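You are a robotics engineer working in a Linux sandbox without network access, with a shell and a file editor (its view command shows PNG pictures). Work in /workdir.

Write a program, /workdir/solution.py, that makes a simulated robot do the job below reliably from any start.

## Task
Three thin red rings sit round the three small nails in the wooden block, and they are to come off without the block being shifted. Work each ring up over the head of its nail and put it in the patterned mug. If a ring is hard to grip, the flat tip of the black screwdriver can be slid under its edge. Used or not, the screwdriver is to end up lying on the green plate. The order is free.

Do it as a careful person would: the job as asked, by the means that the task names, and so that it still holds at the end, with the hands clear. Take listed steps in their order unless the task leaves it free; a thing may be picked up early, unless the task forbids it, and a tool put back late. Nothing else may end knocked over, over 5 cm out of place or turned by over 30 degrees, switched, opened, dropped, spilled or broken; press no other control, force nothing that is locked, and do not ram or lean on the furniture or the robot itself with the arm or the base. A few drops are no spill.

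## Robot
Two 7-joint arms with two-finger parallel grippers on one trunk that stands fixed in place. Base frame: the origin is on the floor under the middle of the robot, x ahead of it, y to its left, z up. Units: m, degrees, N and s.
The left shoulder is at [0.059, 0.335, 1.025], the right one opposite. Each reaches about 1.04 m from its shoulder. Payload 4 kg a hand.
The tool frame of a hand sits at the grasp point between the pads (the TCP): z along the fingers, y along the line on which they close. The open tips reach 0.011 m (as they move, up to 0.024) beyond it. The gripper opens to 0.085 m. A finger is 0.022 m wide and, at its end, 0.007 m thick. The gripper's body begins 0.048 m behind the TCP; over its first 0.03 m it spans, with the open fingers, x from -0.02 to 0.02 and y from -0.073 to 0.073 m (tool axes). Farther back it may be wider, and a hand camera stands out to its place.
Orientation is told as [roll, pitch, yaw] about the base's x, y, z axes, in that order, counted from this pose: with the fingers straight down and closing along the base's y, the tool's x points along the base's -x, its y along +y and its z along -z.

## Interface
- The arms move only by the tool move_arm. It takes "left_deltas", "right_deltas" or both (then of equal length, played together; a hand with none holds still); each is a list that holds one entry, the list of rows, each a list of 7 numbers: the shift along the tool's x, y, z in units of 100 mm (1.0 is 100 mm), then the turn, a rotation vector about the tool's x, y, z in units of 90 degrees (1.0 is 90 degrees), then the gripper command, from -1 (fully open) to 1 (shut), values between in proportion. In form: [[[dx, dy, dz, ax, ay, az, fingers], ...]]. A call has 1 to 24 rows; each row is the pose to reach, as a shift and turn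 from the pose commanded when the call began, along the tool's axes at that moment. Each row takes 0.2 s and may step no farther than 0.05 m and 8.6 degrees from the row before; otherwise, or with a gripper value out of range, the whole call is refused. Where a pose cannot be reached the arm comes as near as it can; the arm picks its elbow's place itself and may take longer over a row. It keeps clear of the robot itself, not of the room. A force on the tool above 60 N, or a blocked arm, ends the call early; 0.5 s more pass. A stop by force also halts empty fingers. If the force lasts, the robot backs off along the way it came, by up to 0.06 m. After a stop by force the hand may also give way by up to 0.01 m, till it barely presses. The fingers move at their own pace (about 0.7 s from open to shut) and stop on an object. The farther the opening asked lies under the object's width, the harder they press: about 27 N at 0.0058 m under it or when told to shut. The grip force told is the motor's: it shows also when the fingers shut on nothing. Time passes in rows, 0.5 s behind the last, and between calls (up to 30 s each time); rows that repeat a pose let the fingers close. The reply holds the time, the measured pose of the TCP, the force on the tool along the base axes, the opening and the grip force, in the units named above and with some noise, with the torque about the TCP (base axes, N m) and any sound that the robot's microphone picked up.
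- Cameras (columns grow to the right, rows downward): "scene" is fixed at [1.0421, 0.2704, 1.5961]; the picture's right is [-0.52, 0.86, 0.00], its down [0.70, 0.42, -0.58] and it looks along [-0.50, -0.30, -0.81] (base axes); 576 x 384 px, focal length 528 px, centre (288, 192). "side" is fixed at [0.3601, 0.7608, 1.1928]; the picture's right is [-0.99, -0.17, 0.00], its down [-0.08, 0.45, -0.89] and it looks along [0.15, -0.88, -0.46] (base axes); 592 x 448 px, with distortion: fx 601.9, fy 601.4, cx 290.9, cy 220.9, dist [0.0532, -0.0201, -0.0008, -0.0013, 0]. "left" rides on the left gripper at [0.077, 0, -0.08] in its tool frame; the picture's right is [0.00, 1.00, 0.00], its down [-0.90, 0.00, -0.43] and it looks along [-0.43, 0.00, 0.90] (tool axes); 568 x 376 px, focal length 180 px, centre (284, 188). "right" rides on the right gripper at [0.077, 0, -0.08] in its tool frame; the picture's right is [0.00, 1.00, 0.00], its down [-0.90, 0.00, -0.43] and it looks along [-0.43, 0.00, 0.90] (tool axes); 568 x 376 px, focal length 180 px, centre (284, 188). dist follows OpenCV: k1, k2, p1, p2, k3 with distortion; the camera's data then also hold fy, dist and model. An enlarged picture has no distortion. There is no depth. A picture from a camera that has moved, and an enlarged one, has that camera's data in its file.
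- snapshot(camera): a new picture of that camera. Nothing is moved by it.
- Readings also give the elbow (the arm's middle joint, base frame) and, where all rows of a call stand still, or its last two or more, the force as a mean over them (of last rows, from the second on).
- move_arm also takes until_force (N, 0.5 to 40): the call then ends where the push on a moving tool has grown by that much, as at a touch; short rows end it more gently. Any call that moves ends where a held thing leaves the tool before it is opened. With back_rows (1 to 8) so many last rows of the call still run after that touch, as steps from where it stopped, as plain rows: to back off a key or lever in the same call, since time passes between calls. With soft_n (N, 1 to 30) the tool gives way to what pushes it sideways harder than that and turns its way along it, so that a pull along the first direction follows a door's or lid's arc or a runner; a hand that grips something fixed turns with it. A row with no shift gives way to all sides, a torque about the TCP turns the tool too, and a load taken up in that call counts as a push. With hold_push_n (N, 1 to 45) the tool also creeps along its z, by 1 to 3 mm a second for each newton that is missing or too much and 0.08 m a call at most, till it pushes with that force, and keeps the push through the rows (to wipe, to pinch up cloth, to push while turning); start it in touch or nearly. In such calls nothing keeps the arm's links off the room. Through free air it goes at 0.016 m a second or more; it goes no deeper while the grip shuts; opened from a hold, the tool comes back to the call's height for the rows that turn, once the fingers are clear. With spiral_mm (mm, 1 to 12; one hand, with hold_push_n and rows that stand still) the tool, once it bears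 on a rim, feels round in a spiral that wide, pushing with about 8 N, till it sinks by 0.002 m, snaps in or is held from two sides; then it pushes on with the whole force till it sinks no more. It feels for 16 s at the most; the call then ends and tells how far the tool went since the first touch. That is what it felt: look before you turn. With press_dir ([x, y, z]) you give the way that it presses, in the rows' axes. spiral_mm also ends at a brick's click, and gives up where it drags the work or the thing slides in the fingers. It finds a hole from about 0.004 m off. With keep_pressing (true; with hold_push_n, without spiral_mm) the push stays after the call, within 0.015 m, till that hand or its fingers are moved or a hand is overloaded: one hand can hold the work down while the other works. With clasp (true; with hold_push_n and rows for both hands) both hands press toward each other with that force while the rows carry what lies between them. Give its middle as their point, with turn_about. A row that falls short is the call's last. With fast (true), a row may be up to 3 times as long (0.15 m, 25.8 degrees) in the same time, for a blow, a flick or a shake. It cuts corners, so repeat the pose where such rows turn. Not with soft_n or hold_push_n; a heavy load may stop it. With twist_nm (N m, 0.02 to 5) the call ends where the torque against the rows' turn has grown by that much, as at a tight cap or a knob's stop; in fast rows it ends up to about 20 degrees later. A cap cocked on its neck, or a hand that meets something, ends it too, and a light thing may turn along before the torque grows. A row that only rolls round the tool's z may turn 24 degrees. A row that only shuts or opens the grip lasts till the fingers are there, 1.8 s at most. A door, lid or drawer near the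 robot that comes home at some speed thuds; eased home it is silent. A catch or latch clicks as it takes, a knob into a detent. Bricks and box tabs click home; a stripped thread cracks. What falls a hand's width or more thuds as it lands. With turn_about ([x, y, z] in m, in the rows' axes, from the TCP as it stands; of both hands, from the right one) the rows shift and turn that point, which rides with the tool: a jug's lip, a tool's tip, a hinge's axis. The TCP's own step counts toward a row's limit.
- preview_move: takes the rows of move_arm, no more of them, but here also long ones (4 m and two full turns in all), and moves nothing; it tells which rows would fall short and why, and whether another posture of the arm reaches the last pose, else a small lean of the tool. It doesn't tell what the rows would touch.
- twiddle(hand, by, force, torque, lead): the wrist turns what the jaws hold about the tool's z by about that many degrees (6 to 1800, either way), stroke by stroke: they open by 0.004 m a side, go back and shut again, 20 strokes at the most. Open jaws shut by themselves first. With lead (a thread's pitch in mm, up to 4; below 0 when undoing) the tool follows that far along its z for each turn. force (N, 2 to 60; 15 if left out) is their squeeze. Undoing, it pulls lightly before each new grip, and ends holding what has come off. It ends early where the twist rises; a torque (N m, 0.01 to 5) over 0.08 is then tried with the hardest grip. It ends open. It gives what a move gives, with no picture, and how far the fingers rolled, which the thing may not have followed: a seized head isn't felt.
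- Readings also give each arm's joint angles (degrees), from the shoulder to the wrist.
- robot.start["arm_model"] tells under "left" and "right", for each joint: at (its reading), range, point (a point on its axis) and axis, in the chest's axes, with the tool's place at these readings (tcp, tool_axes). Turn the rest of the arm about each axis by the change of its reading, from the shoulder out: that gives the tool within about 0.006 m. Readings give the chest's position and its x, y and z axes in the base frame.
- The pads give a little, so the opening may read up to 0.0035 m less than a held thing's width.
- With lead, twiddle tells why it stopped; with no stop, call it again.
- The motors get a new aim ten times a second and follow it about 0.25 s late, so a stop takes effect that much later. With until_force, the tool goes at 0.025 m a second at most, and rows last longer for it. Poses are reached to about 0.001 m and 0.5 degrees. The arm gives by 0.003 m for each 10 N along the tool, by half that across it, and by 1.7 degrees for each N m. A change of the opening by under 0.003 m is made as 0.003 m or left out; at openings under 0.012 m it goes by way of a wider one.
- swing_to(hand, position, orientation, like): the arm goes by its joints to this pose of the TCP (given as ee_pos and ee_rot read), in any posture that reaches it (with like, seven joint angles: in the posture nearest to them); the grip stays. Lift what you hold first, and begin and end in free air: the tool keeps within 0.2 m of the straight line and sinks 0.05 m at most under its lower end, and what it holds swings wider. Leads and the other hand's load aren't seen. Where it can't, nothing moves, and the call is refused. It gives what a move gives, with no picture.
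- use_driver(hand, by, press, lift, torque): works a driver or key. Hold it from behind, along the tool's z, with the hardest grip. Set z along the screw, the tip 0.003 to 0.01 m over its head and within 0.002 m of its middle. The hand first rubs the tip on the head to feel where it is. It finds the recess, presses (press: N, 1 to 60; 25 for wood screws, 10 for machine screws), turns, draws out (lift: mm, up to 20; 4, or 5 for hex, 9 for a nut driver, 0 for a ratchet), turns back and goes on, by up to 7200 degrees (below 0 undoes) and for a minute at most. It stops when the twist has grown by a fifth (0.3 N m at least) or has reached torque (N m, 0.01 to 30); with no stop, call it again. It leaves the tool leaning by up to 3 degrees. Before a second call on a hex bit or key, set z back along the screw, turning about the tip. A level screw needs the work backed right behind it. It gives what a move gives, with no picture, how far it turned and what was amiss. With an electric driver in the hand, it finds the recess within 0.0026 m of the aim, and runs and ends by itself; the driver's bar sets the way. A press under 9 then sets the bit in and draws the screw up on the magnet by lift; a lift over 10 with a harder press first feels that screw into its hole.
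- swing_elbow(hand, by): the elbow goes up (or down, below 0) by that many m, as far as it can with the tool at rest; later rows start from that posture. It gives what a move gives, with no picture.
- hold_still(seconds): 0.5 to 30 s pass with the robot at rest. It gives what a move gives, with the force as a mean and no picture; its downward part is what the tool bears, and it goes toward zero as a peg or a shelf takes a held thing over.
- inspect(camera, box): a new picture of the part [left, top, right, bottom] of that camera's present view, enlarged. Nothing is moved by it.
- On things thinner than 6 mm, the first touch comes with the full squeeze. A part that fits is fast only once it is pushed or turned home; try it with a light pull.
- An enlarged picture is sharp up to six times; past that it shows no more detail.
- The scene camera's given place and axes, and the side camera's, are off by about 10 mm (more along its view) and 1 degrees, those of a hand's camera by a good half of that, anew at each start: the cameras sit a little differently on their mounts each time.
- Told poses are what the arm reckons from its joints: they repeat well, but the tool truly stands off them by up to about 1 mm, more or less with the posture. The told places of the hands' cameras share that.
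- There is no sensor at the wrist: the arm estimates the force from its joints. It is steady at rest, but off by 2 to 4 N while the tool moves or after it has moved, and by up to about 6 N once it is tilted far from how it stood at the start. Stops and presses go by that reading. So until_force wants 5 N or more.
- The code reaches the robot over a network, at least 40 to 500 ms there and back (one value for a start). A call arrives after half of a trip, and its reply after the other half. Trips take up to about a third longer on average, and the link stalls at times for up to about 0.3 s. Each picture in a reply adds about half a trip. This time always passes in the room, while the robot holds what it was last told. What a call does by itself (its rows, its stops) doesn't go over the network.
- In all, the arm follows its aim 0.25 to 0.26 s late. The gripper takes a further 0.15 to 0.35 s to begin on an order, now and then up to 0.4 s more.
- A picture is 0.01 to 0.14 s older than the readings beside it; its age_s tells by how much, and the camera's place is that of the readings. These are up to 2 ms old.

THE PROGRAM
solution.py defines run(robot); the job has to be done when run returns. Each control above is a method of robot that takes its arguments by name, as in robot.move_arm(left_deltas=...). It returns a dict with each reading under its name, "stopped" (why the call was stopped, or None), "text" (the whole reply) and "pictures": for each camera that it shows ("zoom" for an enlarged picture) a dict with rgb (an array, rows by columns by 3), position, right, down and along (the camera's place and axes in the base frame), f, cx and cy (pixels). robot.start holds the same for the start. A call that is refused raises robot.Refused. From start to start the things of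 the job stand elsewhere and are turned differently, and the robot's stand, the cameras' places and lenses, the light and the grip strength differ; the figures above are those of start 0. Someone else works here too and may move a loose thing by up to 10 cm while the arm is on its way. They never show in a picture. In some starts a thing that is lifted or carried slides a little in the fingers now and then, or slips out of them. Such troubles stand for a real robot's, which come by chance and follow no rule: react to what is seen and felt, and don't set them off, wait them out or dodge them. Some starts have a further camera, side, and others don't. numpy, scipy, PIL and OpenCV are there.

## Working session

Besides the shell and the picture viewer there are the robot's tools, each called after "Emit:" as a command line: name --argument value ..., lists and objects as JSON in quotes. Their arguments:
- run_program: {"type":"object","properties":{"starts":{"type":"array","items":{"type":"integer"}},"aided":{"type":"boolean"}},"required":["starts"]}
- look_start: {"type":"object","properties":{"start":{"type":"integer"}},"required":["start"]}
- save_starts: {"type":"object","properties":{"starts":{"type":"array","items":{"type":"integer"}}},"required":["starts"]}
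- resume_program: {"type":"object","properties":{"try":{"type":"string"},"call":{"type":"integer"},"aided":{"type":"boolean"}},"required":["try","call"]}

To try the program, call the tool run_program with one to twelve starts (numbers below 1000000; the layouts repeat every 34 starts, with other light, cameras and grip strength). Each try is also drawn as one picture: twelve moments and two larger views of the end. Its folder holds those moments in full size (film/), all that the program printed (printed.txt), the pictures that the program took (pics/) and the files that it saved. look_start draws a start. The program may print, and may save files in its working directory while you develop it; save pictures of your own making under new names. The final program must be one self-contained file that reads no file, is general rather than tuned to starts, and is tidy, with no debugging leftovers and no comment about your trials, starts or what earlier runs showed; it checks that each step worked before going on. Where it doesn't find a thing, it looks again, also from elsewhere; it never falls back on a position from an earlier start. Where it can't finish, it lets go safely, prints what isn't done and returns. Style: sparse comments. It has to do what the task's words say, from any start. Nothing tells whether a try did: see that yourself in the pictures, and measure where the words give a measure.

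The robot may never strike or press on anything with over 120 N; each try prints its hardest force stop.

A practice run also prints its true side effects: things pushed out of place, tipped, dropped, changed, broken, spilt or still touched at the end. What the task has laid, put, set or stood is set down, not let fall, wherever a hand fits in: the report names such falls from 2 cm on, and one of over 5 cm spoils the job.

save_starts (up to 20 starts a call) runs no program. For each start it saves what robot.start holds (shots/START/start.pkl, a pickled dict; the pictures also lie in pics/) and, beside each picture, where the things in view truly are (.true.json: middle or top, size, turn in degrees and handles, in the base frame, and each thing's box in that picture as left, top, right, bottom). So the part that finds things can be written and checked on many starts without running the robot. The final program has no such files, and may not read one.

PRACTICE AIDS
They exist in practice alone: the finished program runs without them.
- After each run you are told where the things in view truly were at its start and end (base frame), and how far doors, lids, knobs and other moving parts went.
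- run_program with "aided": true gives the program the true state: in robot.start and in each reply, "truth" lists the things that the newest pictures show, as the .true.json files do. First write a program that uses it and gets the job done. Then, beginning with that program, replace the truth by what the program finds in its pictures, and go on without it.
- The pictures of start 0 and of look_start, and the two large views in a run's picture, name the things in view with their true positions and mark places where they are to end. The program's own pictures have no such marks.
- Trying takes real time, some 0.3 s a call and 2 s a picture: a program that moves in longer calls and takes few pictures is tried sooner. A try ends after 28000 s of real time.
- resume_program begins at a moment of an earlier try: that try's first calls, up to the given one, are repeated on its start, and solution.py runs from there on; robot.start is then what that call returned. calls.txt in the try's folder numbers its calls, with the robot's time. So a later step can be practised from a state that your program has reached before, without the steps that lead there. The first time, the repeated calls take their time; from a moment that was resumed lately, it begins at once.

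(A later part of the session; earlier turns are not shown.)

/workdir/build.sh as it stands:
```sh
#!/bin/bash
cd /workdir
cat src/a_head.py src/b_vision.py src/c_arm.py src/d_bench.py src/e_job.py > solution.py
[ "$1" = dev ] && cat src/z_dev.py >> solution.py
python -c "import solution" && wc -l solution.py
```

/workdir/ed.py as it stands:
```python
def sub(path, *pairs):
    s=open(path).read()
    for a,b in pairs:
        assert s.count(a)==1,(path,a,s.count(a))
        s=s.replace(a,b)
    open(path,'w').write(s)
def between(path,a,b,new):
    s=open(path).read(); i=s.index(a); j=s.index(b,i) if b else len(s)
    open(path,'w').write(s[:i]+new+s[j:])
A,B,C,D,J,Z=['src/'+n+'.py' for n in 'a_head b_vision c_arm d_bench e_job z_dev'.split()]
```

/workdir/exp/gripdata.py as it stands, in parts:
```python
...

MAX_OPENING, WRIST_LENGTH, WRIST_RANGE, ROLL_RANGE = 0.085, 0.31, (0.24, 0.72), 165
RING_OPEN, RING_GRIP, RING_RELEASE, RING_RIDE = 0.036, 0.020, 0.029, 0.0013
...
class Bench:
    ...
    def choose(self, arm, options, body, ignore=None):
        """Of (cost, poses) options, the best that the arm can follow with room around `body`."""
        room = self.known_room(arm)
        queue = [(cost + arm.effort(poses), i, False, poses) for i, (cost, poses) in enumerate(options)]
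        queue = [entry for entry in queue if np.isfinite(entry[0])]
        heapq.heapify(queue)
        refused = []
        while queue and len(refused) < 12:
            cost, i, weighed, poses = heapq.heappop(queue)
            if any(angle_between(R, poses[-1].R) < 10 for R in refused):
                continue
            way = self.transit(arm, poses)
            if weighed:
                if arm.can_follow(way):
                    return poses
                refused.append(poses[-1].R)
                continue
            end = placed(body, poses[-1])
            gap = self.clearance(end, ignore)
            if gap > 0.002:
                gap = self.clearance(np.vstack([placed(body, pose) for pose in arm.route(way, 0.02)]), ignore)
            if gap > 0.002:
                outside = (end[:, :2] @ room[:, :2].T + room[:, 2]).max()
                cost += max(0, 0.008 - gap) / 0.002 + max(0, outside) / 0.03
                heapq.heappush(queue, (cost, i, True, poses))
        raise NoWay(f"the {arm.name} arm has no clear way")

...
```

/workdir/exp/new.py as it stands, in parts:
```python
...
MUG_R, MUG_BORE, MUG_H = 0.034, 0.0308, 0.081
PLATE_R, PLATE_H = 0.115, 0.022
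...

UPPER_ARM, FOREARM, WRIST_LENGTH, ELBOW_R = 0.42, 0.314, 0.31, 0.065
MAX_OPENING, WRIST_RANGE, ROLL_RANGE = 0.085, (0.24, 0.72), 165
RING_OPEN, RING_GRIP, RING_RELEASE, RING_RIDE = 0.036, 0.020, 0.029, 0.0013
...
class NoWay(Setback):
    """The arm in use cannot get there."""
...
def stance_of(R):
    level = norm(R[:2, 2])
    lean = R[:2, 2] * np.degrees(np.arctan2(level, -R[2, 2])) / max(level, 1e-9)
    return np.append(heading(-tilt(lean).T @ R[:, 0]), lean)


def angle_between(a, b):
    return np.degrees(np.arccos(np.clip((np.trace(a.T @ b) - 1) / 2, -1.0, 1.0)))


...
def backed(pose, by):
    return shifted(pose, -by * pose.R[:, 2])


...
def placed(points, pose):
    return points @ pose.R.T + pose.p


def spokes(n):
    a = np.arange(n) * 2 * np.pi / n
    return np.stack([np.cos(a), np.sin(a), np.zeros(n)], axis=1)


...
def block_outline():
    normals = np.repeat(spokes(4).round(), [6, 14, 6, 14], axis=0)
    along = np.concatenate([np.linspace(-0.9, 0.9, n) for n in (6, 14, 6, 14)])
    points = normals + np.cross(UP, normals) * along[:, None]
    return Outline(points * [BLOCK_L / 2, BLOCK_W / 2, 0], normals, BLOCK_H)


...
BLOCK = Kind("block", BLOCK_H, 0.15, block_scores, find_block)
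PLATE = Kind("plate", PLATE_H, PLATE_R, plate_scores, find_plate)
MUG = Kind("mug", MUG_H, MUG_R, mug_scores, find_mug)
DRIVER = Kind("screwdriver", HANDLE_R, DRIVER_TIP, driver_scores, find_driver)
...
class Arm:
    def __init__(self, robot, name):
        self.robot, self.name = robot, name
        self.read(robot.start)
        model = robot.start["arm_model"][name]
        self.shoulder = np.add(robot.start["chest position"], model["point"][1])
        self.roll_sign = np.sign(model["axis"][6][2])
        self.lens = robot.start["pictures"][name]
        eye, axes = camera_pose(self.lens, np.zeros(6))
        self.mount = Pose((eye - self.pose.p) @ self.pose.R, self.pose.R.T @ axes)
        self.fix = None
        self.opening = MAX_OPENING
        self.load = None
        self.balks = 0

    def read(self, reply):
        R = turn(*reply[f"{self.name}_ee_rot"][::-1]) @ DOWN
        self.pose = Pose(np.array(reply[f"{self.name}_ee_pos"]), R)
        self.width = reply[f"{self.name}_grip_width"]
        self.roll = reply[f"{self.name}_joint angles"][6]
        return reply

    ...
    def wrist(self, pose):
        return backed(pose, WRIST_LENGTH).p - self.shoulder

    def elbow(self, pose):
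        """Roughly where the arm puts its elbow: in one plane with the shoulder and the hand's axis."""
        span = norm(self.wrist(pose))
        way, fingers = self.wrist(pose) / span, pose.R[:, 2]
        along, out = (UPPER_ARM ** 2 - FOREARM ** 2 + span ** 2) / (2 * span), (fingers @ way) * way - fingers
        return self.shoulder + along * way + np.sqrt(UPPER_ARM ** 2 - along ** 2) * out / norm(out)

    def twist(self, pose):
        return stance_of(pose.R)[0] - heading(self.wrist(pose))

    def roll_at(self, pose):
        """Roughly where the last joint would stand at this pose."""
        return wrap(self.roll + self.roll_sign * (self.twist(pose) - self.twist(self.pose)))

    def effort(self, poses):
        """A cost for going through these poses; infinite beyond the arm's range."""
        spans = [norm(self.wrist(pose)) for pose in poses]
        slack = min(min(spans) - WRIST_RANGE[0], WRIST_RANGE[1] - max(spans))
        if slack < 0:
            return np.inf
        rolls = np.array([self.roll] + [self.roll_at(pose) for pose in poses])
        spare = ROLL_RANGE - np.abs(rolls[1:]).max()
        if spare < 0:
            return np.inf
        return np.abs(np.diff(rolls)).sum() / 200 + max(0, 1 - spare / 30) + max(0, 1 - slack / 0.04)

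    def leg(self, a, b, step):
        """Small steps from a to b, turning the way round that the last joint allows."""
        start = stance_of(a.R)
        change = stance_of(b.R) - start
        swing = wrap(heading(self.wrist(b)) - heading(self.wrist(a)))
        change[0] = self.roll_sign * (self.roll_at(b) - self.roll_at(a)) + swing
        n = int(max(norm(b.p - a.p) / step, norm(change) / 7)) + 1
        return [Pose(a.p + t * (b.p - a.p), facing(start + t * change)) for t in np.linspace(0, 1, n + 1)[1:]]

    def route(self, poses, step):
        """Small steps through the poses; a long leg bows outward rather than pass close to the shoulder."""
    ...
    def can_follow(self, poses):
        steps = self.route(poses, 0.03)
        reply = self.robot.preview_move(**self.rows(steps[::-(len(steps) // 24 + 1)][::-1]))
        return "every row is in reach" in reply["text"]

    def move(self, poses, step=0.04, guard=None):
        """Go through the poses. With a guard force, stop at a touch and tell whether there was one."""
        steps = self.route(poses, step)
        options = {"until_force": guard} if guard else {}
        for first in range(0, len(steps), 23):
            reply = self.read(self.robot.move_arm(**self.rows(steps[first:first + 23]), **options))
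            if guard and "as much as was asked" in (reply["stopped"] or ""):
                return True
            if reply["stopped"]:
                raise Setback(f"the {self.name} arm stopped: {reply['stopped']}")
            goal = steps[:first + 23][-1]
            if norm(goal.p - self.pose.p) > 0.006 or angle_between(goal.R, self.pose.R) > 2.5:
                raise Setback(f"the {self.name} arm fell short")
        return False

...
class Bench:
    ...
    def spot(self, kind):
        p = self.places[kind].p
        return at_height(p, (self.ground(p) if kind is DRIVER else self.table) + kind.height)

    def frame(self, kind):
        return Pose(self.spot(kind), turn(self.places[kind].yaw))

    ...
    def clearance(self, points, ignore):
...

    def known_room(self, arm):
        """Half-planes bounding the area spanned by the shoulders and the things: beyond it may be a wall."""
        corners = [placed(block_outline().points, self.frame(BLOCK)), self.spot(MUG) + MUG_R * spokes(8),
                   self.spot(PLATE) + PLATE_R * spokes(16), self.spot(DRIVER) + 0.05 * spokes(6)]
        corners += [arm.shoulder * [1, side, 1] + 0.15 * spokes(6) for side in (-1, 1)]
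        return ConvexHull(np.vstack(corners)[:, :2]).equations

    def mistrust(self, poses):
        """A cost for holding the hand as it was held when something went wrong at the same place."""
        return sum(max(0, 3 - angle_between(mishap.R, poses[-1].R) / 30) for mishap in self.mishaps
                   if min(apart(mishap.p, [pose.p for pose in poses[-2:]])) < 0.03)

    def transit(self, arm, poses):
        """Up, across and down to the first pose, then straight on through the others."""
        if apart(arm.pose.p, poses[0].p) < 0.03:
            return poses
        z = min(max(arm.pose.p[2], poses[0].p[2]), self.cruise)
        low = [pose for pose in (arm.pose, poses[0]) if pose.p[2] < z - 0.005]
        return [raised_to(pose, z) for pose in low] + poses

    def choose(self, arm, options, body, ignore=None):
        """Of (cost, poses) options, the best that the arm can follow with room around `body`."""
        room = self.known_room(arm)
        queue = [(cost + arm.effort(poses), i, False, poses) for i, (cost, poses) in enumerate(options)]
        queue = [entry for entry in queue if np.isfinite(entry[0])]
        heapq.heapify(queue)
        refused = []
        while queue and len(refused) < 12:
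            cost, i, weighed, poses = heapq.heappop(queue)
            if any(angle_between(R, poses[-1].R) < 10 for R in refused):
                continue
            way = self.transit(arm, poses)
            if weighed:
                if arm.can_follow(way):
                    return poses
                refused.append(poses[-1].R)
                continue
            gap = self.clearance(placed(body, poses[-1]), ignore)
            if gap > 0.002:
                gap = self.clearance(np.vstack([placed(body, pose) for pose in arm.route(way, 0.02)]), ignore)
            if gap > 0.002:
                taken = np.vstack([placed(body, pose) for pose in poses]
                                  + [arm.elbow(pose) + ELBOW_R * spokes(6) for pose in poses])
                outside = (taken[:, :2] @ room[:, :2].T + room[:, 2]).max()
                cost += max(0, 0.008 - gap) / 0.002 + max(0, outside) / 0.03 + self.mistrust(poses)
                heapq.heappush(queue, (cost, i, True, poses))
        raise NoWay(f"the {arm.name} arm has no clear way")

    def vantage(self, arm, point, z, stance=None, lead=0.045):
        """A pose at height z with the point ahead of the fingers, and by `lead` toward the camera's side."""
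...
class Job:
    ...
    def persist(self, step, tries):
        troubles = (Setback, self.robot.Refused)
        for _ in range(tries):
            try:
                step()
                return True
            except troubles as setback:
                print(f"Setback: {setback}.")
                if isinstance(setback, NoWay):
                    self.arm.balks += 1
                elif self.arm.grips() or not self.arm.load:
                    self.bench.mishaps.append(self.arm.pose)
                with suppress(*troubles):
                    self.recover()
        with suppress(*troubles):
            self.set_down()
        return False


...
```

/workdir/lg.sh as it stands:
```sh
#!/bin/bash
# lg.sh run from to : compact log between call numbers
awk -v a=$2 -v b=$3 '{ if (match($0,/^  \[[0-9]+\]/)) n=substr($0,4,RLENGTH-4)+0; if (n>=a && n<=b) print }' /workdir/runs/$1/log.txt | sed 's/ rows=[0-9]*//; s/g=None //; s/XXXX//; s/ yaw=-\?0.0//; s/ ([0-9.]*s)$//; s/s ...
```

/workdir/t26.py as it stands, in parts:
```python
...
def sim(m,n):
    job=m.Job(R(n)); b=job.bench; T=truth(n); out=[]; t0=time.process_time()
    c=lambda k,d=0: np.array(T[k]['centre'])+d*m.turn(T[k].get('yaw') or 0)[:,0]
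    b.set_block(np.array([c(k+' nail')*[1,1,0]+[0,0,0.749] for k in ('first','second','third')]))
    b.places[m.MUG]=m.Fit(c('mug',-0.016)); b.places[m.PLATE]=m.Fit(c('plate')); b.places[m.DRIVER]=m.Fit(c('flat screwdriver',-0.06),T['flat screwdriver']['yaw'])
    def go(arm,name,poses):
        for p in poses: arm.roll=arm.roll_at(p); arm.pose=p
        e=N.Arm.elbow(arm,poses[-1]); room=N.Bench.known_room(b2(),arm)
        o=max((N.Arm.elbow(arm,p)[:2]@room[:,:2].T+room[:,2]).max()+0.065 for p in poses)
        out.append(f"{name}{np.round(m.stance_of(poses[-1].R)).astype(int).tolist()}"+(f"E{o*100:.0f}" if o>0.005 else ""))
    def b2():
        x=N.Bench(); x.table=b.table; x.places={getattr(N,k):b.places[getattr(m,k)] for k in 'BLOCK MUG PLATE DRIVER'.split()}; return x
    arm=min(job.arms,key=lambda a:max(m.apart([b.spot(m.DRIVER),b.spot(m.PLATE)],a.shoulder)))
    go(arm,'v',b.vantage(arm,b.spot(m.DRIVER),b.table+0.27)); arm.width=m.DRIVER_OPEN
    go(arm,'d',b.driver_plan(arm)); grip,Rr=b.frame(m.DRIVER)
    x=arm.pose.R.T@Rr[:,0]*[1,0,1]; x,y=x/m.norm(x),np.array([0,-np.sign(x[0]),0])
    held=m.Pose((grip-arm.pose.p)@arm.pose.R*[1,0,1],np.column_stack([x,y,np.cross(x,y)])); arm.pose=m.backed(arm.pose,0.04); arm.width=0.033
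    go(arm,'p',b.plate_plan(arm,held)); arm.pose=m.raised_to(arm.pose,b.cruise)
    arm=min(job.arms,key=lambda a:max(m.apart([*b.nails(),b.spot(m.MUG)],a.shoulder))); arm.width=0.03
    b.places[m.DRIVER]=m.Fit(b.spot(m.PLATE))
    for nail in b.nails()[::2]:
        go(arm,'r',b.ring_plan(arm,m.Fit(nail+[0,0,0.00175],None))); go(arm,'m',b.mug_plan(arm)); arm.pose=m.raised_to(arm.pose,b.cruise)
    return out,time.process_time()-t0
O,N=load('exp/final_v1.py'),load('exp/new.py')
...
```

```bash
cd /workdir && f(){ ./lg.sh $1 $2 $3 260 | grep -v "find_\|recover" | sed 's/ F=\[[^]]*\]//; s/ f=[0-9.]*//; s/ t=[0-9.]*//; s/ w=[0-9.]*//' | cut -c1-170 | uniq; }; f 034_start1024 29 62 | grep -v "^locate\|^Setback" | head -32; echo; f 034_start1058 28 49
```

```text
  [30] r p=[0.3803, -0.6412, 0.9294] r=[0.1, 0.5, 60.2] j7=-70.1 E=[0.2051, -0.439, 1.4051] J=[-35.1, 25.3, 12.7, 97.1, -5.8, 58.2]
  driver_plan: [ 0.2527 -0.2954  0.6934] stance [ 73.   7. -28.]
  [32] r p=[0.2344, -0.2247, 0.8255] r=[-16.8, 24.4, 69.1] j7=-174.2 E=[0.088, -0.1199, 1.388] J=[84.0, 29.8, 29.6, 136.5, 13.0, 37.2]
  driver_plan: [ 0.2501 -0.3209  0.6858] stance [-104.   10.   39.]
  [36] r p=[0.2766, -0.399, 0.8245] r=[-14.2, 25.6, -139.9] j7=36.1 E=[-0.005, -0.6709, 1.2619] J=[-99.2, 56.5, -75.3, 137.2, 43.4, 38.4]
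  [37] r p=[0.2204, -0.4339, 0.8266] r=[0.0, 40.1, -104.1] j7=77.4 E=[-0.1301, -0.6931, 1.122] J=[-116.0, 77.6, -84.7, 129.3, 43.6, 64.2]
  driver_plan: [ 0.2515 -0.2975  0.6934] stance [ 74.   8. -28.]
  [41] r p=[0.2915, -0.2676, 0.8246] r=[-17.3, 4.8, 41.4] j7=103.0 E=[0.3851, -0.4168, 1.2771] J=[-13.1, 54.0, -82.7, 140.7, 68.9, 76.6]
  [42] r p=[0.2311, -0.2267, 0.8253] r=[-16.6, 24.2, 70.1] j7=116.1 E=[0.4108, -0.2502, 1.2432] J=[14.5, 59.7, -78.1, 135.3, 58.1, 85.4]
  driver_plan: [ 0.2496 -0.3005  0.6934] stance [ 73.   8. -28.]
  [47] r p=[0.2308, -0.2297, 0.8254] r=[-16.2, 23.7, 69.4] j7=116.1 E=[0.4122, -0.258, 1.244] J=[13.2, 59.5, -78.5, 135.7, 58.0, 84.8]
  [48] r g=8 p=[0.245, -0.2833, 0.727] r=[-16.4, 24.1, 69.4] j7=105.2 E=[0.4579, -0.2589, 1.1408] J=[11.3, 74.7, -62.7, 143.9, 81.5, 82.0]
  [49] r g=8 p=[0.248, -0.2972, 0.6995] r=[-16.4, 24.2, 69.9] j7=103.2 E=[0.4671, -0.264, 1.1089] J=[10.4, 79.2, -57.4, 144.8, 88.8, 82.3]
  [50] r g=6 p=[0.25, -0.3011, 0.6933] r=[-16.4, 24.2, 69.9] j7=103.2 E=[0.4691, -0.268, 1.1019] J=[9.7, 80.1, -56.1, 144.8, 90.7, 82.5]
  [51] r p=[0.25, -0.3011, 0.6933] r=[-16.4, 24.1, 69.6] j7=103.1 E=[0.4692, -0.269, 1.1029] J=[9.6, 80.1, -56.2, 144.7, 90.6, 82.4]
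  [52] driver_slide 0.0063
  [53] r p=[0.2443, -0.2821, 0.7287] r=[-16.4, 24.1, 69.6] j7=105.4 E=[0.4561, -0.2559, 1.148] J=[11.8, 73.8, -62.4, 143.9, 81.1, 81.1]
lay_driver []
  [54] preview 'right hand would fall short: row 17, 18, 19, 20, 21, 22 (row 17: joint 6, 7 at its end (1 is at the shoulder); short by 0.009 m and 1.0 degrees; another p
  plate_plan: [ 0.4222 -0.6547  0.7207] stance [ 13. -22. -16.]
  [57] r p=[0.4229, -0.6545, 0.8358] r=[-11.0, 24.5, 10.5] j7=174.3 E=[0.2458, -0.6731, 1.1821] J=[-60.1, 68.9, -72.9, 84.6, 74.4, 101.7]
lay_driver []
lay_driver []
lay_driver []
lay_driver []
lay_driver []
lay_driver []
lay_driver []
lay_driver []
lay_driver []
set_down []
  [59] r g=5 p=[0.4227, -0.6545, 0.7453] r=[-11.0, 24.4, 10.5] j7=170.2 E=[0.261, -0.686, 1.1251] J=[-59.2, 77.0, -68.2, 86.5, 80.9, 95.6]

  [30] r p=[0.3713, -0.6176, 0.9256] r=[0.2, -0.1, 79.5] j7=-45.0 E=[0.2179, -0.406, 1.4072] J=[-23.6, 24.2, 27.0, 101.8, -12.8, 57.3]
  [31] preview 'right hand would fall short: row 21 (row 21: joint 4, 7 at its end (1 is at the shoulder); short by 0.017 m and 0.0 degrees; another posture of the arm re
  driver_plan: [ 0.248  -0.3149  0.6847] stance [-102.    8.   39.]
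  [33] r p=[0.2446, -0.4592, 0.8398] r=[-16.7, 29.8, -133.0] j7=124.9 E=[0.1039, -0.5471, 1.3818] J=[-77.1, 32.1, -17.9, 126.7, -16.7, 49.5]
  [34] r p=[0.2236, -0.4301, 0.8246] r=[-0.1, 40.0, -101.7] j7=150.0 E=[0.069, -0.5929, 1.353] J=[-86.7, 39.1, -26.2, 129.9, -11.7, 46.3]
  [37] preview 'right hand would fall short: row 17 (row 17: joint 4, 7 at its end (1 is at the shoulder); short by 0.051 m and 0.0 degrees; another posture of the arm re
  driver_plan: [ 0.249  -0.3179  0.6847] stance [-102.    9.   39.]
  [39] r p=[0.2239, -0.432, 0.8238] r=[-0.2, 40.5, -102.9] j7=150.2 E=[0.0662, -0.596, 1.3509] J=[-87.4, 39.6, -26.0, 129.7, -12.1, 46.4]
  [40] r g=8 p=[0.2393, -0.3605, 0.7363] r=[0.1, 40.2, -102.6] j7=150.1 E=[0.116, -0.6812, 1.25] J=[-79.9, 58.0, -27.5, 139.8, -14.2, 16.3]
  [41] r g=8 p=[0.2476, -0.3235, 0.6913] r=[-0.1, 39.7, -102.2] j7=148.9 E=[0.1571, -0.7129, 1.17] J=[-74.9, 70.2, -28.5, 142.0, -14.0, 0.7]
  [42] r g=6 p=[0.2497, -0.3176, 0.683] r=[0.1, 40.2, -102.6] j7=148.8 E=[0.1581, -0.7188, 1.1522] J=[-74.9, 72.9, -28.8, 142.0, -13.6, -1.6]
  [43] r p=[0.2498, -0.3176, 0.6831] r=[0.1, 40.1, -102.6] j7=148.8 E=[0.1581, -0.7188, 1.1522] J=[-74.9, 72.8, -28.8, 142.0, -13.6, -1.7]
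  [44] driver_slide 0.0082
  [45] r p=[0.2438, -0.3429, 0.7142] r=[0.1, 40.2, -102.7] j7=148.1 E=[0.1321, -0.701, 1.211] J=[-78.1, 64.2, -28.4, 141.1, -12.6, 8.5]
lay_driver []
  plate_plan: [ 0.367  -0.6313  0.7103] stance [-90.   0.  40.]
  [47] r p=[0.3086, -0.5868, 0.7391] r=[-1.1, 40.6, -96.2] j7=147.1 E=[0.1469, -0.685, 1.2331] J=[-75.4, 60.7, -20.4, 91.5, -4.7, 64.1] STOP  15 : the arm was blocked (fo
Setback: the right arm stopped:  15 : the arm was blocked (forearm on something outside); the commanded pose is now the measured one.
lay_driver []
  plate_plan: [ 0.367  -0.6313  0.7103] stance [-90.   0.  40.]
  [49] r p=[0.3091, -0.5844, 0.7388] r=[-1.2, 41.0, -95.9] j7=147.1 E=[0.1481, -0.6861, 1.23] J=[-75.2, 61.0, -20.5, 91.2, -4.6, 64.6] STOP  3 : the arm was blocked (fore
Setback: the right arm stopped:  3 : the arm was blocked (forearm on something outside); the commanded pose is now the measured one.
lay_driver []
  plate_plan: [ 0.367  -0.6313  0.7103] stance [-90.   0.  40.]
```

```bash
cd /workdir && python - <<'E'
from ed import *
sub(A,("UPPER_ARM, FOREARM, WRIST_LENGTH, ELBOW_R = 0.42, 0.314, 0.31, 0.065\nMAX_OPENING, WRIST_RANGE, ROLL_RANGE = 0.085, (0.24, 0.72), 165",
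"MAX_OPENING, WRIST_LENGTH, WRIST_RANGE, ROLL_RANGE = 0.085, 0.31, (0.24, 0.72), 165"))
between(C,"    def elbow(self, pose):","    def twist(self, pose):","")
between(C,"    def effort(self, poses):","    def leg(",'''    def effort(self, poses):
        """A cost for going through these poses; infinite if they lie farther out of range than the arm does now."""
        spans = np.array([norm(self.wrist(pose)) for pose in [self.pose] + poses])
        rolls = np.array([self.roll] + [self.roll_at(pose) for pose in poses])
        margins = np.array([np.minimum(spans - WRIST_RANGE[0], WRIST_RANGE[1] - spans) / 0.04,
                            (ROLL_RANGE - np.abs(rolls)) / 30])
        least = margins[:, 1:].min(axis=1)
        if np.any(least < np.minimum(margins[:, 0] - 0.1, 0)):
            return np.inf
        return np.abs(np.diff(rolls)).sum() / 200 + np.maximum(1 - least, 0).sum()

''')
sub(C,("        self.fix = None\n","        self.fix = None\n        self.aim = self.pose\n"),
("        steps = self.route(poses, step)\n        options","        steps, self.aim = self.route(poses, step), poses[-1]\n        options"))
sub(J,("self.bench.mishaps.append(self.arm.pose)","self.bench.mishaps.append(self.arm.aim)"))
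between(D,"    def known_room(self, arm):","    def mistrust(",'''    def overhang(self, arm, points):
        """A cost for reaching beyond the area spanned by the shoulder and the things: there may be a wall."""
        corners = [placed(block_outline().points, self.frame(BLOCK)), self.spot(MUG) + MUG_R * spokes(8),
                   self.spot(PLATE) + PLATE_R * spokes(16), arm.shoulder + 0.15 * spokes(6),
                   self.spot(DRIVER) + 0.05 * spokes(6)]
        sides = ConvexHull(np.vstack(corners)[:, :2]).equations
        return max(0, (points[:, :2] @ sides[:, :2].T + sides[:, 2]).max()) / 0.03

''')
sub(D,("        room = self.known_room(arm)\n",""),
('''            gap = self.clearance(placed(body, poses[-1]), ignore)
''','''            end = placed(body, poses[-1])
            gap = self.clearance(end, ignore)
'''),
('''                taken = np.vstack([placed(body, pose) for pose in poses]
                                  + [arm.elbow(pose) + ELBOW_R * spokes(6) for pose in poses])
                outside = (taken[:, :2] @ room[:, :2].T + room[:, 2]).max()
                cost += max(0, 0.008 - gap) / 0.002 + max(0, outside) / 0.03 + self.mistrust(poses)
''','''                cost += max(0, 0.008 - gap) / 0.002 + self.overhang(arm, end) + self.mistrust(poses)
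                cost += sum(max(0, self.overhang(arm, placed(body, via)) - overhang_now) for via in poses[:-2])
'''),
("        refused = []\n","        refused, overhang_now = [], self.overhang(arm, placed(body, arm.pose))\n"))
E
./build.sh; cp solution.py exp/new.py
python - <<'E'
s=open('t26.py').read()
a=s.index("        e=N.Arm.elbow"); b=s.index("    arm=min(job.arms")
s=s[:a]+"""        o=min(m.backed(p,0.31).p[1] for p in ([] if name!='p' else steps)+poses)
        out.append(f"{name}{np.round(m.stance_of(poses[-1].R)).astype(int).tolist()}"+(f"E{o*100:.0f}" if o<-0.6 else ""))
"""+s[b:]
s=s.replace("        for p in poses: arm.roll","        steps=arm.route(poses,0.02)\n        for p in poses: arm.roll")
open('t26.py','w').write(s)
E
python t26.py $(seq 0 33) 38 72 106 140 | awk 'NF>2'
```

```text
1233 solution.py
4 7s/22s d[-102,9,44]E-67 p[150,39,-22]E-80->p[150,39,-22]
5 4s/9s p[-90,5,0]->p[-60,9,5]
7 4s/5s p[-105,0,0]->p[-60,0,0]
8 4s/5s p[-15,0,0]->p[-30,0,0]
12 4s/11s p[-90,10,0]->p[-90,15,0]
15 3s/4s p[-45,7,7]->p[-15,4,14]
18 4s/6s p[0,0,0]->p[-15,0,0]
19 4s/9s p[-105,0,0]->p[-60,4,2]
21 4s/7s p[-105,0,0]->p[-30,2,4]
22 4s/5s p[-120,0,0]->p[-90,5,0]
33 3s/5s p[-75,0,0]->p[-60,0,0]
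38 6s/20s d[-102,9,44]E-67 p[150,39,-22]E-80->p[150,39,-22]
72 5s/21s d[-102,9,44]E-67 p[150,39,-22]E-80->p[150,39,-22]
106 6s/22s d[-102,9,44]E-67 p[150,39,-22]E-80->p[150,39,-22]
140 6s/23s d[-102,9,44]E-67 p[150,39,-22]E-80->p[150,39,-22]
```

```bash
cd /workdir && python - <<'E'
from ed import *
sub(D,("                cost += sum(max(0, self.overhang(arm, placed(body, via)) - overhang_now) for via in poses[:-2])\n",
"                cost += sum(self.overhang(arm, backed(via, WRIST_LENGTH).p[None]) for via in poses[:-2])\n"),
("        refused, overhang_now = [], self.overhang(arm, placed(body, arm.pose))\n","        refused = []\n"))
E
./build.sh; cp solution.py exp/new.py
python t26.py $(seq 0 33) 38 72 106 140 | awk 'NF>2'
```

```text
1233 solution.py
4 6s/24s d[-102,9,44]E-67 p[150,39,-22]E-80->p[150,39,-22]
12 4s/7s p[-90,10,0]->p[-90,15,0]
33 4s/5s p[-75,0,0]->p[-105,0,0]
38 6s/23s d[-102,9,44]E-67 p[150,39,-22]E-80->p[150,39,-22]
72 7s/24s d[-102,9,44]E-67 p[150,39,-22]E-80->p[150,39,-22]
106 6s/21s d[-102,9,44]E-67 p[150,39,-22]E-80->p[150,39,-22]
140 7s/26s d[-102,9,44]E-67 p[150,39,-22]E-80->p[150,39,-22]
```

```bash
cd /workdir && python - <<'E'
from ed import *
between(D,"    def choose(self, arm, options, body, ignore=None):","    def vantage(",'''    def costs(self, arm, poses, body, ignore):
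        """The costs of a way, with those that are quick to reckon first."""
        yield arm.effort(poses)
        end = placed(body, poses[-1])
        yield 0.0 if self.clearance(end, ignore) > 0.002 else np.inf
        yield self.overhang(arm, end) + self.mistrust(poses)
        yield sum(self.overhang(arm, backed(via, WRIST_LENGTH).p[None]) for via in poses[:-2])
        steps = arm.route(self.transit(arm, poses), 0.02)
        gap = self.clearance(np.vstack([placed(body, pose) for pose in steps]), ignore)
        yield max(0, 0.008 - gap) / 0.002 if gap > 0.002 else np.inf

    def choose(self, arm, options, body, ignore=None):
        """Of (cost, poses) options, the best that the arm can follow with room around `body`."""
        queue = sorted((cost, i, poses, self.costs(arm, poses, body, ignore))
                       for i, (cost, poses) in enumerate(options))
        refused = []
        while queue and len(refused) < 12:
            cost, i, poses, costs = heapq.heappop(queue)
            if any(angle_between(R, poses[-1].R) < 10 for R in refused):
                continue
            more = next(costs, None)
            if more is None:
                if arm.can_follow(self.transit(arm, poses)):
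                    return poses
                refused.append(poses[-1].R)
            elif np.isfinite(more):
                heapq.heappush(queue, (cost + more, i, poses, costs))
        raise NoWay(f"the {arm.name} arm has no clear way")

''')
E
./build.sh; cp solution.py exp/new.py
python t26.py $(seq 0 33) 38 72 106 140 | awk 'NF>2 || NR<4'
```

```text
1236 solution.py
0 3s/1s 
1 4s/1s 
2 4s/1s 
4 5s/8s d[-102,9,44]E-67 p[150,39,-22]E-80->p[150,39,-22]
12 5s/4s p[-90,10,0]->p[-90,15,0]
33 5s/2s p[-75,0,0]->p[-105,0,0]
38 7s/10s d[-102,9,44]E-67 p[150,39,-22]E-80->p[150,39,-22]
72 7s/10s d[-102,9,44]E-67 p[150,39,-22]E-80->p[150,39,-22]
106 7s/9s d[-102,9,44]E-67 p[150,39,-22]E-80->p[150,39,-22]
140 7s/10s d[-102,9,44]E-67 p[150,39,-22]E-80->p[150,39,-22]
```

```bash
cd /workdir && ./build.sh dev
```

```text
1332 solution.py
```

Emit:
run_program --starts '[1024,1058,1092,1126]' --aided true

```text
start 1024: the program ran to its end; ended at 255 s after 174 calls; force stops 0; side effects: none; picture: runs/035_start1024/film.png
truly, at the start (base frame, m): hose washer middle [0.36, -0.27, 0.749], turned 180.0 degrees; mug middle [0.715, -0.492, 0.698], turned -20.0 degrees; hose washer middle [0.36, -0.35, 0.749], turned 180.0 degrees; hose washer middle [0.36, -0.43, 0.749], turned -135.0 degrees; flat screwdriver middle [0.241, -0.368, 0.673], turned -102.0 degrees; plate middle [0.367, -0.672, 0.669], turned -84.0 degrees; kettle plug middle [0.56, -0.801, 1.16], turned 180.0 degrees; kettle cord middle [0.638, -0.689, 0.787]; third nail middle [0.36, -0.43, 0.761], slid to 0.0 (shut 0.0, open 0.022); first nail middle [0.36, -0.27, 0.761], slid to 0.0 (shut 0.0, open 0.022); second nail middle [0.36, -0.35, 0.761], slid to 0.0 (shut 0.0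, open 0.022); plywood board middle [0.58, -0.45, 0.649], turned 180.0 degrees; blocking with nails middle [0.36, -0.35, 0.702], turned 180.0 degrees; microwave time dial middle [0.473, 0.126, 0.597], turned to -0.0 degrees (shut 0.0, open 330.0); kettle lid middle [0.784, -0.296, 0.873], turned to -0.0 degrees (shut 0.0, open 82.0)
truly, at the end (base frame, m): hose washer middle [0.703, -0.485, 0.673], turned 149.0 degrees; mug middle [0.715, -0.492, 0.698], turned -20.0 degrees; hose washer middle [0.702, -0.486, 0.669], turned 175.0 degrees; hose washer middle [0.702, -0.487, 0.666], turned -160.0 degrees; flat screwdriver middle [0.367, -0.657, 0.687], turned 90.0 degrees; plate middle [0.367, -0.672, 0.669], turned -84.0 degrees; second nail middle [0.36, -0.35, 0.761], slid to 0.0 (shut 0.0, open 0.022); first nail middle [0.36, -0.27, 0.761], slid to 0.0 (shut 0.0, open 0.022); third nail middle [0.36, -0.43, 0.761], slid to 0.0 (shut 0.0, open 0.022); blocking with nails middle [0.36, -0.35, 0.702], turned 180.0 degrees; soda cup middle [0.58, 0.525, 0.815], turned 180.0 degrees; takeout box middle [0.62, 0.31, 0.76], turned -90.0 degrees; kettle lid middle [0.784, -0.296, 0.873], turned to -0.0 degrees (shut 0.0, open 82.0)
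truly, parts that move: third nail slides from 0 (shut) to 22 (open) mm: 0 at the start, 0 to 0 on the way, 0 at the end; first nail slides from 0 (shut) to 22 (open) mm: 0 at the start, 0 to 0 on the way, 0 at the end; second nail slides from 0 (shut) to 22 (open) mm: 0 at the start, 0 to 0 on the way, 0 at the end; microwave time dial turns from 0 (shut) to 330 (open) degrees: -0 at the start, -0 to -0 on the way, -0 at the end; kettle lid turns from 0 (shut) to 82 (open) degrees: -0 at the start, -0 to -0 on the way, -0 at the end; kettle switch turns from 0 (shut) to 14 (open) degrees: 0 at the start, 0 to 0 on the way, 0 at the end
[71] Setback: the hand did not settle over its goal.

start 1058: the program ran to its end; ended at 499 s after 440 calls; force stops 0; side effects: green plate was pushed out of place; picture: runs/035_start1058/film.png
truly, at the start (base frame, m): hose washer middle [0.36, -0.27, 0.749], turned 180.0 degrees; mug middle [0.715, -0.492, 0.698], turned -20.0 degrees; hose washer middle [0.36, -0.35, 0.749], turned 180.0 degrees; hose washer middle [0.36, -0.43, 0.749], turned -135.0 degrees; flat screwdriver middle [0.241, -0.368, 0.673], turned -102.0 degrees; plate middle [0.367, -0.672, 0.669], turned -84.0 degrees; kettle plug middle [0.56, -0.801, 1.16], turned 180.0 degrees; first nail middle [0.36, -0.27, 0.761], slid to 0.0 (shut 0.0, open 0.022); kettle cord middle [0.638, -0.689, 0.787]; third nail middle [0.36, -0.43, 0.761], slid to 0.0 (shut 0.0, open 0.022); second nail middle [0.36, -0.35, 0.761], slid to 0.0 (shut 0.0, open 0.022); blocking with nails middle [0.36, -0.35, 0.702], turned 180.0 degrees; plywood board middle [0.58, -0.45, 0.649], turned 180.0 degrees; microwave time dial middle [0.473, 0.126,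 0.597], turned to -0.0 degrees (shut 0.0, open 330.0); kettle lid middle [0.784, -0.296, 0.873], turned to -0.0 degrees (shut 0.0, open 82.0)
truly, at the end (base frame, m): hose washer middle [0.701, -0.484, 0.666], turned 149.0 degrees; mug middle [0.715, -0.492, 0.698], turned -20.0 degrees; hose washer middle [0.715, -0.481, 0.671], turned -158.0 degrees; hose washer middle [0.701, -0.486, 0.669], turned -123.0 degrees; flat screwdriver middle [0.452, -0.615, 0.689], turned 105.0 degrees; plate middle [0.449, -0.604, 0.669], turned 27.0 degrees; second nail middle [0.36, -0.351, 0.761], slid to 0.0 (shut 0.0, open 0.022); first nail middle [0.36, -0.271, 0.761], slid to 0.0 (shut 0.0, open 0.022); third nail middle [0.36, -0.431, 0.761], slid to 0.0 (shut 0.0, open 0.022); blocking with nails middle [0.36, -0.351, 0.702], turned 180.0 degrees; soda cup middle [0.58, 0.525, 0.815], turned 180.0 degrees; takeout box middle [0.62, 0.31, 0.76], turned -90.0 degrees; kettle lid middle [0.784, -0.296, 0.873], turned to -0.0 degrees (shut 0.0, open 82.0)
truly, parts that move: first nail slides from 0 (shut) to 22 (open) mm: 0 at the start, 0 to 0 on the way, 0 at the end; third nail slides from 0 (shut) to 22 (open) mm: 0 at the start, 0 to 0 on the way, 0 at the end; second nail slides from 0 (shut) to 22 (open) mm: 0 at the start, 0 to 0 on the way, 0 at the end; microwave time dial turns from 0 (shut) to 330 (open) degrees: -0 at the start, -0 to -0 on the way, -0 at the end; kettle lid turns from 0 (shut) to 82 (open) degrees: -0 at the start, -0 to -0 on the way, -0 at the end; kettle switch turns from 0 (shut) to 14 (open) degrees: 0 at the start, 0 to 0 on the way, 0 at the end
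[47] Setback: the right arm has no clear way.
[57] Setback: the right arm has no clear way.
[67] Setback: the right arm has no clear way.
[77] Setback: the right arm has no clear way.
[87] Setback: the right arm has no clear way.
[97] Setback: the right arm has no clear way.
[107] Setback: the right arm has no clear way.
[117] Setback: the right arm has no clear way.
[126] Setback: the right arm has no clear way.
[136] Setback: the right arm has no clear way.
[321] Setback: the hand did not settle over its goal.
[349] Setback: the hand did not settle over its goal.
[377] Setback: the hand did not settle over its goal.
[405] MOVED t=448.4 plate [0.366, -0.672, 0.669] -85.0 -> [0.371, -0.669, 0.687] -82.0
[405] Setback: the hand did not settle over its goal.
[407] MOVED t=455.7 plate [0.371, -0.669, 0.687] -82.0 -> [0.45, -0.625, 0.688] 26.0
[434] MOVED t=488.4 plate [0.454, -0.623, 0.669] 26.0 -> [0.45, -0.61, 0.684] 26.0
[434] Setback: the hand did not settle over its goal.
[435] MOVED t=491.2 plate [0.45, -0.61, 0.684] 26.0 -> [0.449, -0.603, 0.669] 27.0
[440] Not done: the screwdriver is not known to lie on the plate.

start 1092: the program ran to its end; ended at 232 s after 177 calls; force stops 0; side effects: none; picture: runs/035_start1092/film.png
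truly, at the start (base frame, m): hose washer middle [0.36, -0.27, 0.749], turned 180.0 degrees; mug middle [0.715, -0.492, 0.698], turned -20.0 degrees; hose washer middle [0.36, -0.35, 0.749], turned -180.0 degrees; hose washer middle [0.36, -0.43, 0.749], turned -135.0 degrees; flat screwdriver middle [0.241, -0.368, 0.673], turned -102.0 degrees; plate middle [0.367, -0.672, 0.669], turned -84.0 degrees; third nail middle [0.36, -0.43, 0.761], slid to 0.0 (shut 0.0, open 0.022); second nail middle [0.36, -0.35, 0.761], slid to 0.0 (shut 0.0, open 0.022); first nail middle [0.36, -0.27, 0.761], slid to 0.0 (shut 0.0, open 0.022); blocking with nails middle [0.36, -0.35, 0.702], turned -180.0 degrees; kettle cord middle [0.639, -0.689, 0.787]; kettle plug middle [0.56, -0.801, 1.16], turned 180.0 degrees; plywood board middle [0.58, -0.45, 0.649], turned 180.0 degrees; microwave time dial middle [0.473, 0.127, 0.597], turned to -0.0 degrees (shut 0.0, open 330.0); takeout box middle [0.62, 0.31, 0.76], turned -90.0 degrees
truly, at the end (base frame, m): hose washer middle [0.702, -0.486, 0.673], turned 150.0 degrees; mug middle [0.716, -0.492, 0.698], turned -20.0 degrees; hose washer middle [0.702, -0.485, 0.669], turned 175.0 degrees; hose washer middle [0.701, -0.486, 0.666], turned -162.0 degrees; flat screwdriver middle [0.368, -0.661, 0.687], turned 90.0 degrees; plate middle [0.365, -0.672, 0.669], turned -86.0 degrees; second nail middle [0.36, -0.35, 0.761], slid to -0.0 (shut 0.0, open 0.022); first nail middle [0.36, -0.27, 0.761], slid to 0.0 (shut 0.0, open 0.022); third nail middle [0.36, -0.43, 0.761], slid to 0.0 (shut 0.0, open 0.022); blocking with nails middle [0.36, -0.35, 0.702], turned 180.0 degrees; soda cup middle [0.58, 0.525, 0.815], turned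 180.0 degrees; takeout box middle [0.62, 0.31, 0.76], turned -90.0 degrees; kettle lid middle [0.784, -0.296, 0.873], turned to -0.0 degrees (shut 0.0, open 82.0)
truly, parts that move: third nail slides from 0 (shut) to 22 (open) mm: 0 at the start, 0 to 0 on the way, 0 at the end; second nail slides from 0 (shut) to 22 (open) mm: 0 at the start, 0 to 0 on the way, -0 at the end; first nail slides from 0 (shut) to 22 (open) mm: 0 at the start, 0 to 0 on the way, 0 at the end; microwave time dial turns from 0 (shut) to 330 (open) degrees: -0 at the start, -0 to -0 on the way, -0 at the end; kettle lid turns from 0 (shut) to 82 (open) degrees: -0 at the start, -0 to -0 on the way, -0 at the end; kettle switch turns from 0 (shut) to 14 (open) degrees: 0 at the start, 0 to 0 on the way, 0 at the end
[74] Setback: the hand did not settle over its goal.

start 1126: the program ran to its end; ended at 408 s after 328 calls; force stops 0; side effects: none; picture: runs/035_start1126/film.png
truly, at the start (base frame, m): hose washer middle [0.36, -0.27, 0.749], turned 180.0 degrees; mug middle [0.715, -0.492, 0.698], turned -20.0 degrees; hose washer middle [0.36, -0.35, 0.749], turned -180.0 degrees; hose washer middle [0.36, -0.43, 0.749], turned -135.0 degrees; flat screwdriver middle [0.241, -0.368, 0.673], turned -102.0 degrees; plate middle [0.367, -0.672, 0.669], turned -84.0 degrees; second nail middle [0.36, -0.35, 0.761], slid to 0.0 (shut 0.0, open 0.022); third nail middle [0.36, -0.43, 0.761], slid to 0.0 (shut 0.0, open 0.022); first nail middle [0.36, -0.27, 0.761], slid to 0.0 (shut 0.0, open 0.022); blocking with nails middle [0.36, -0.35, 0.702], turned -180.0 degrees; kettle lid middle [0.784, -0.296, 0.873], turned to -0.0 degrees (shut 0.0, open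 82.0)
truly, at the end (base frame, m): hose washer middle [0.7, -0.484, 0.666], turned 146.0 degrees; mug middle [0.715, -0.491, 0.698], turned -20.0 degrees; hose washer middle [0.7, -0.486, 0.673], turned 174.0 degrees; hose washer middle [0.7, -0.484, 0.669], turned -151.0 degrees; flat screwdriver middle [0.381, -0.668, 0.687], turned 16.0 degrees; plate middle [0.367, -0.672, 0.669], turned -84.0 degrees; third nail middle [0.36, -0.427, 0.761], slid to -0.0 (shut 0.0, open 0.022); kettle cord middle [0.638, -0.689, 0.787]; plywood board middle [0.58, -0.45, 0.649], turned 180.0 degrees; second nail middle [0.36, -0.347, 0.761], slid to 0.0 (shut 0.0, open 0.022); blocking with nails middle [0.36, -0.347, 0.702], turned -180.0 degrees; soda cup middle [0.58, 0.525, 0.815], turned 180.0 degrees; takeout box middle [0.62, 0.31, 0.76], turned -90.0 degrees; first nail middle [0.36, -0.267, 0.761], slid to -0.0 (shut 0.0, open 0.022); kettle plug middle [0.56, -0.801, 1.16], turned 180.0 degrees
truly, parts that move: second nail slides from 0 (shut) to 22 (open) mm: 0 at the start, 0 to 0 on the way, 0 at the end; third nail slides from 0 (shut) to 22 (open) mm: 0 at the start, 0 to 0 on the way, -0 at the end; first nail slides from 0 (shut) to 22 (open) mm: 0 at the start, 0 to 0 on the way, -0 at the end; kettle lid turns from 0 (shut) to 82 (open) degrees: -0 at the start, -0 to -0 on the way, -0 at the end; kettle switch turns from 0 (shut) to 14 (open) degrees: 0 at the start, 0 to 0 on the way, 0 at the end; microwave time dial turns from 0 (shut) to 330 (open) degrees: -0 at the start, -0 to -0 on the way, -0 at the end
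[46] Setback: the right arm has no clear way.
[55] Setback: the right arm has no clear way.
[64] Setback: the right arm has no clear way.
[73] Setback: the right arm has no clear way.
[82] Setback: the right arm has no clear way.
[91] Setback: the right arm has no clear way.
[100] Setback: the right arm has no clear way.
[109] Setback: the right arm has no clear way.
[118] Setback: the right arm has no clear way.
[127] Setback: the right arm has no clear way.
[275] MOVED t=314.3 flat screwdriver [0.241, -0.368, 0.673] -102.0 -> [0.245, -0.306, 0.673] -102.0
[276] MOVED t=318.4 flat screwdriver [0.245, -0.306, 0.673] -102.0 -> [0.246, -0.301, 0.673] -102.0
[278] MOVED t=322.3 flat screwdriver [0.246, -0.301, 0.673] -102.0 -> [0.256, -0.301, 0.673] -104.0
[278] Setback: the handle is not between the fingers.
[303] Setback: the right arm fell short.
[314] Setback: the right arm fell short.
[317] Setback: the right arm fell short.
[320] Setback: the right arm fell short.
[323] Setback: the right arm fell short.
[326] Setback: the right arm fell short.
[328] Not done: the screwdriver is not known to lie on the plate.
```

```bash
cd /workdir && cat > lg2.sh <<'E'
#!/bin/bash
./lg.sh $1 $2 $3 330 | grep -v "find_\|recover" | sed 's/ F=\[[^]]*\]//; s/ f=[0-9.]*//; s/ t=[0-9.]*//; s/ w=[0-9.]*//; s/ E=\[[^]]*\]//; s/hand would fall short: row [0-9, ]*//; s/(1 is at the shoulder)//; s/\(\.[0-9][0-9][0-9]\)[0-9]/\1/g; s/, /,/g' | cut -c1-${4:-130} | uniq
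E
chmod +x lg2.sh; ./lg2.sh 035_start1024 30 76; echo; ./lg2.sh 035_start1058 28 47; grep preview runs/035_start1058/log.txt | head -12 | cut -c1-10,50-200 | sed 's/.*(row/(row/' | cut -c1-100
```

```text
  [30] r p=[0.379,-0.641,0.926] r=[0.1,-0.2,60.0] j7=-74.7 J=[-43.5,25.6,1.5,96.7,-0.9,57.9]
  driver_plan: [ 0.251 -0.318  0.684] stance [-104.   11.   44.]
  [32] r p=[0.251,-0.493,0.846] r=[-25.1,26.4,-150.6] j7=84.0 J=[-100.1,44.3,-49.1,119.3,6.1,53.5]
  [33] r p=[0.218,-0.454,0.824] r=[0.1,44.9,-103.7] j7=115.5 J=[-110.9,59.1,-58.6,123.4,18.3,54.7]
  driver_plan: [ 0.251 -0.317  0.684] stance [-104.   11.   44.]
  [37] r p=[0.217,-0.452,0.825] r=[-0.2,44.9,-104.0] j7=115.3 J=[-110.8,58.9,-58.5,123.7,18.2,54.5]
  [38] r g=8 p=[0.236,-0.376,0.746] r=[-0.3,45.0,-104.5] j7=107.7 J=[-97.7,67.6,-45.8,134.8,27.8,28.5]
  [39] r g=8 p=[0.251,-0.321,0.690] r=[-0.3,44.9,-104.1] j7=103.4 J=[-82.6,75.5,-33.0,138.7,33.9,7.4]
  [40] r g=6 p=[0.252,-0.317,0.683] r=[0.3,45.2,-103.6] j7=103.6 J=[-81.8,76.9,-31.9,138.7,34.6,5.5]
  [41] r p=[0.252,-0.317,0.684] r=[0.3,45.2,-104.0] j7=103.6 J=[-81.8,76.8,-31.7,138.9,34.6,5.2]
  [42] driver_slide 0.002
  [43] r p=[0.244,-0.345,0.712] r=[0.4,45.2,-104.0] j7=104.7 J=[-90.2,72.6,-38.4,137.5,33.0,16.3]
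lay_driver []
  plate_plan: [ 0.4    -0.691  0.711] stance [150.  39. -23.]
  [45] r p=[0.393,-0.671,0.827] r=[2.3,42.3,156.7] j7=54.9 J=[-92.1,46.5,-45.8,135.4,-11.7,-28.1]
  [46] r p=[0.399,-0.690,0.825] r=[0.0,45.4,149.9] j7=51.9 J=[-92.3,50.0,-46.5,135.0,-11.5,-34.2]
locate ['plate']
  vantage: [ 0.325 -0.657  0.928] stance [160.   0.   0.]
  [50] r p=[0.326,-0.657,0.927] r=[0.0,-0.3,160.0] j7=32.4 J=[-48.1,22.7,3.8,101.3,-1.5,56.4]
  plate_plan: [ 0.399 -0.689  0.711] stance [150.  39. -23.]
  [53] r p=[0.400,-0.690,0.771] r=[-0.2,45.2,149.8] j7=37.9 J=[-82.7,54.9,-31.9,134.9,3.8,-41.8]
locate ['plate']
  [56] r p=[0.400,-0.690,0.825] r=[-0.2,45.0,149.8] j7=34.2 J=[-84.7,44.5,-35.1,135.0,2.1,-32.5]
  vantage: [ 0.325 -0.655  0.928] stance [160.   0.   0.]
  [58] r p=[0.325,-0.654,0.927] r=[0.1,0.3,160.2] j7=26.2 J=[-59.3,22.7,-11.2,102.0,5.1,55.4]
  plate_plan: [ 0.399 -0.689  0.711] stance [150.  39. -23.]
  [61] r p=[0.399,-0.690,0.770] r=[0.0,45.2,149.8] j7=27.2 J=[-76.7,52.2,-23.4,135.3,11.1,-43.2]
locate ['plate']
  [64] r p=[0.399,-0.690,0.825] r=[0.0,45.0,149.8] j7=22.9 J=[-79.0,41.7,-26.9,135.3,11.1,-33.2]
  vantage: [ 0.325 -0.655  0.928] stance [160.   0.   0.]
  [66] r p=[0.325,-0.655,0.928] r=[0.2,0.1,159.9] j7=20.3 J=[-67.1,24.1,-22.4,101.3,10.9,56.5]
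  plate_plan: [ 0.399 -0.689  0.711] stance [150.  39. -23.]
  [69] r p=[0.400,-0.689,0.770] r=[-0.2,45.3,150.2] j7=23.6 J=[-74.9,51.7,-20.6,135.1,14.5,-43.4]
  plate_plan: [ 0.399 -0.689  0.711] stance [150.  39. -23.]
  [71] r p=[0.398,-0.689,0.737] r=[0.3,45.0,150.2] j7=25.4 J=[-73.2,57.5,-18.3,134.4,14.0,-48.5]
Setback: the hand did not settle over its goal.
lay_driver []
  plate_plan: [ 0.367 -0.708  0.711] stance [ 90.  -0. -45.]
  [73] r p=[0.367,-0.707,0.737] r=[-0.3,45.0,89.8] j7=7.6 J=[-38.7,55.9,-15.0,124.6,-64.7,-55.8]
  plate_plan: [ 0.368  -0.708  0.711] stance [ 90.  -0. -45.]

  vantage: [ 0.343 -0.370  0.858] stance [-100.    8.  -16.]
  [37] r p=[0.343,-0.369,0.858] r=[10.8,-14.2,-101.2] j7=32.4 J=[6.5,14.3,-4.5,138.8,41.4,28.2]
  mount 12 [ 2.6 10.5  3. ] [ 0.3   0.19 -0.16] rings [[0.359,-0.269,0.749],[0.359,-0.349,0.749],[0.358,-0.429,0.749]] miss 0.21
  mount 12 [ 2.6 10.6  2.9] [ 0.31  0.21 -0.17] rings [[0.359,-0.269,0.75],[0.359,-0.349,0.75],[0.358,-0.429,0.75]] miss 0.23
locate ['screwdriver']
  vantage: [ 0.239  -0.345  0.929] stance [-120.    0.    0.]
  [40] r p=[0.239,-0.345,0.928] r=[0.4,0.0,-120.2] j7=68.7 J=[-20.2,-8.5,-12.9,138.3,-2.3,49.6]
pick_driver []
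  [47] r p=[0.238,-0.344,0.928] r=[0.1,0.0,-120.2] j7=68.6 J=[-20.1,-8.3,-12.9,138.2,-2.3,49.8]
Setback: the right arm has no clear way.
```

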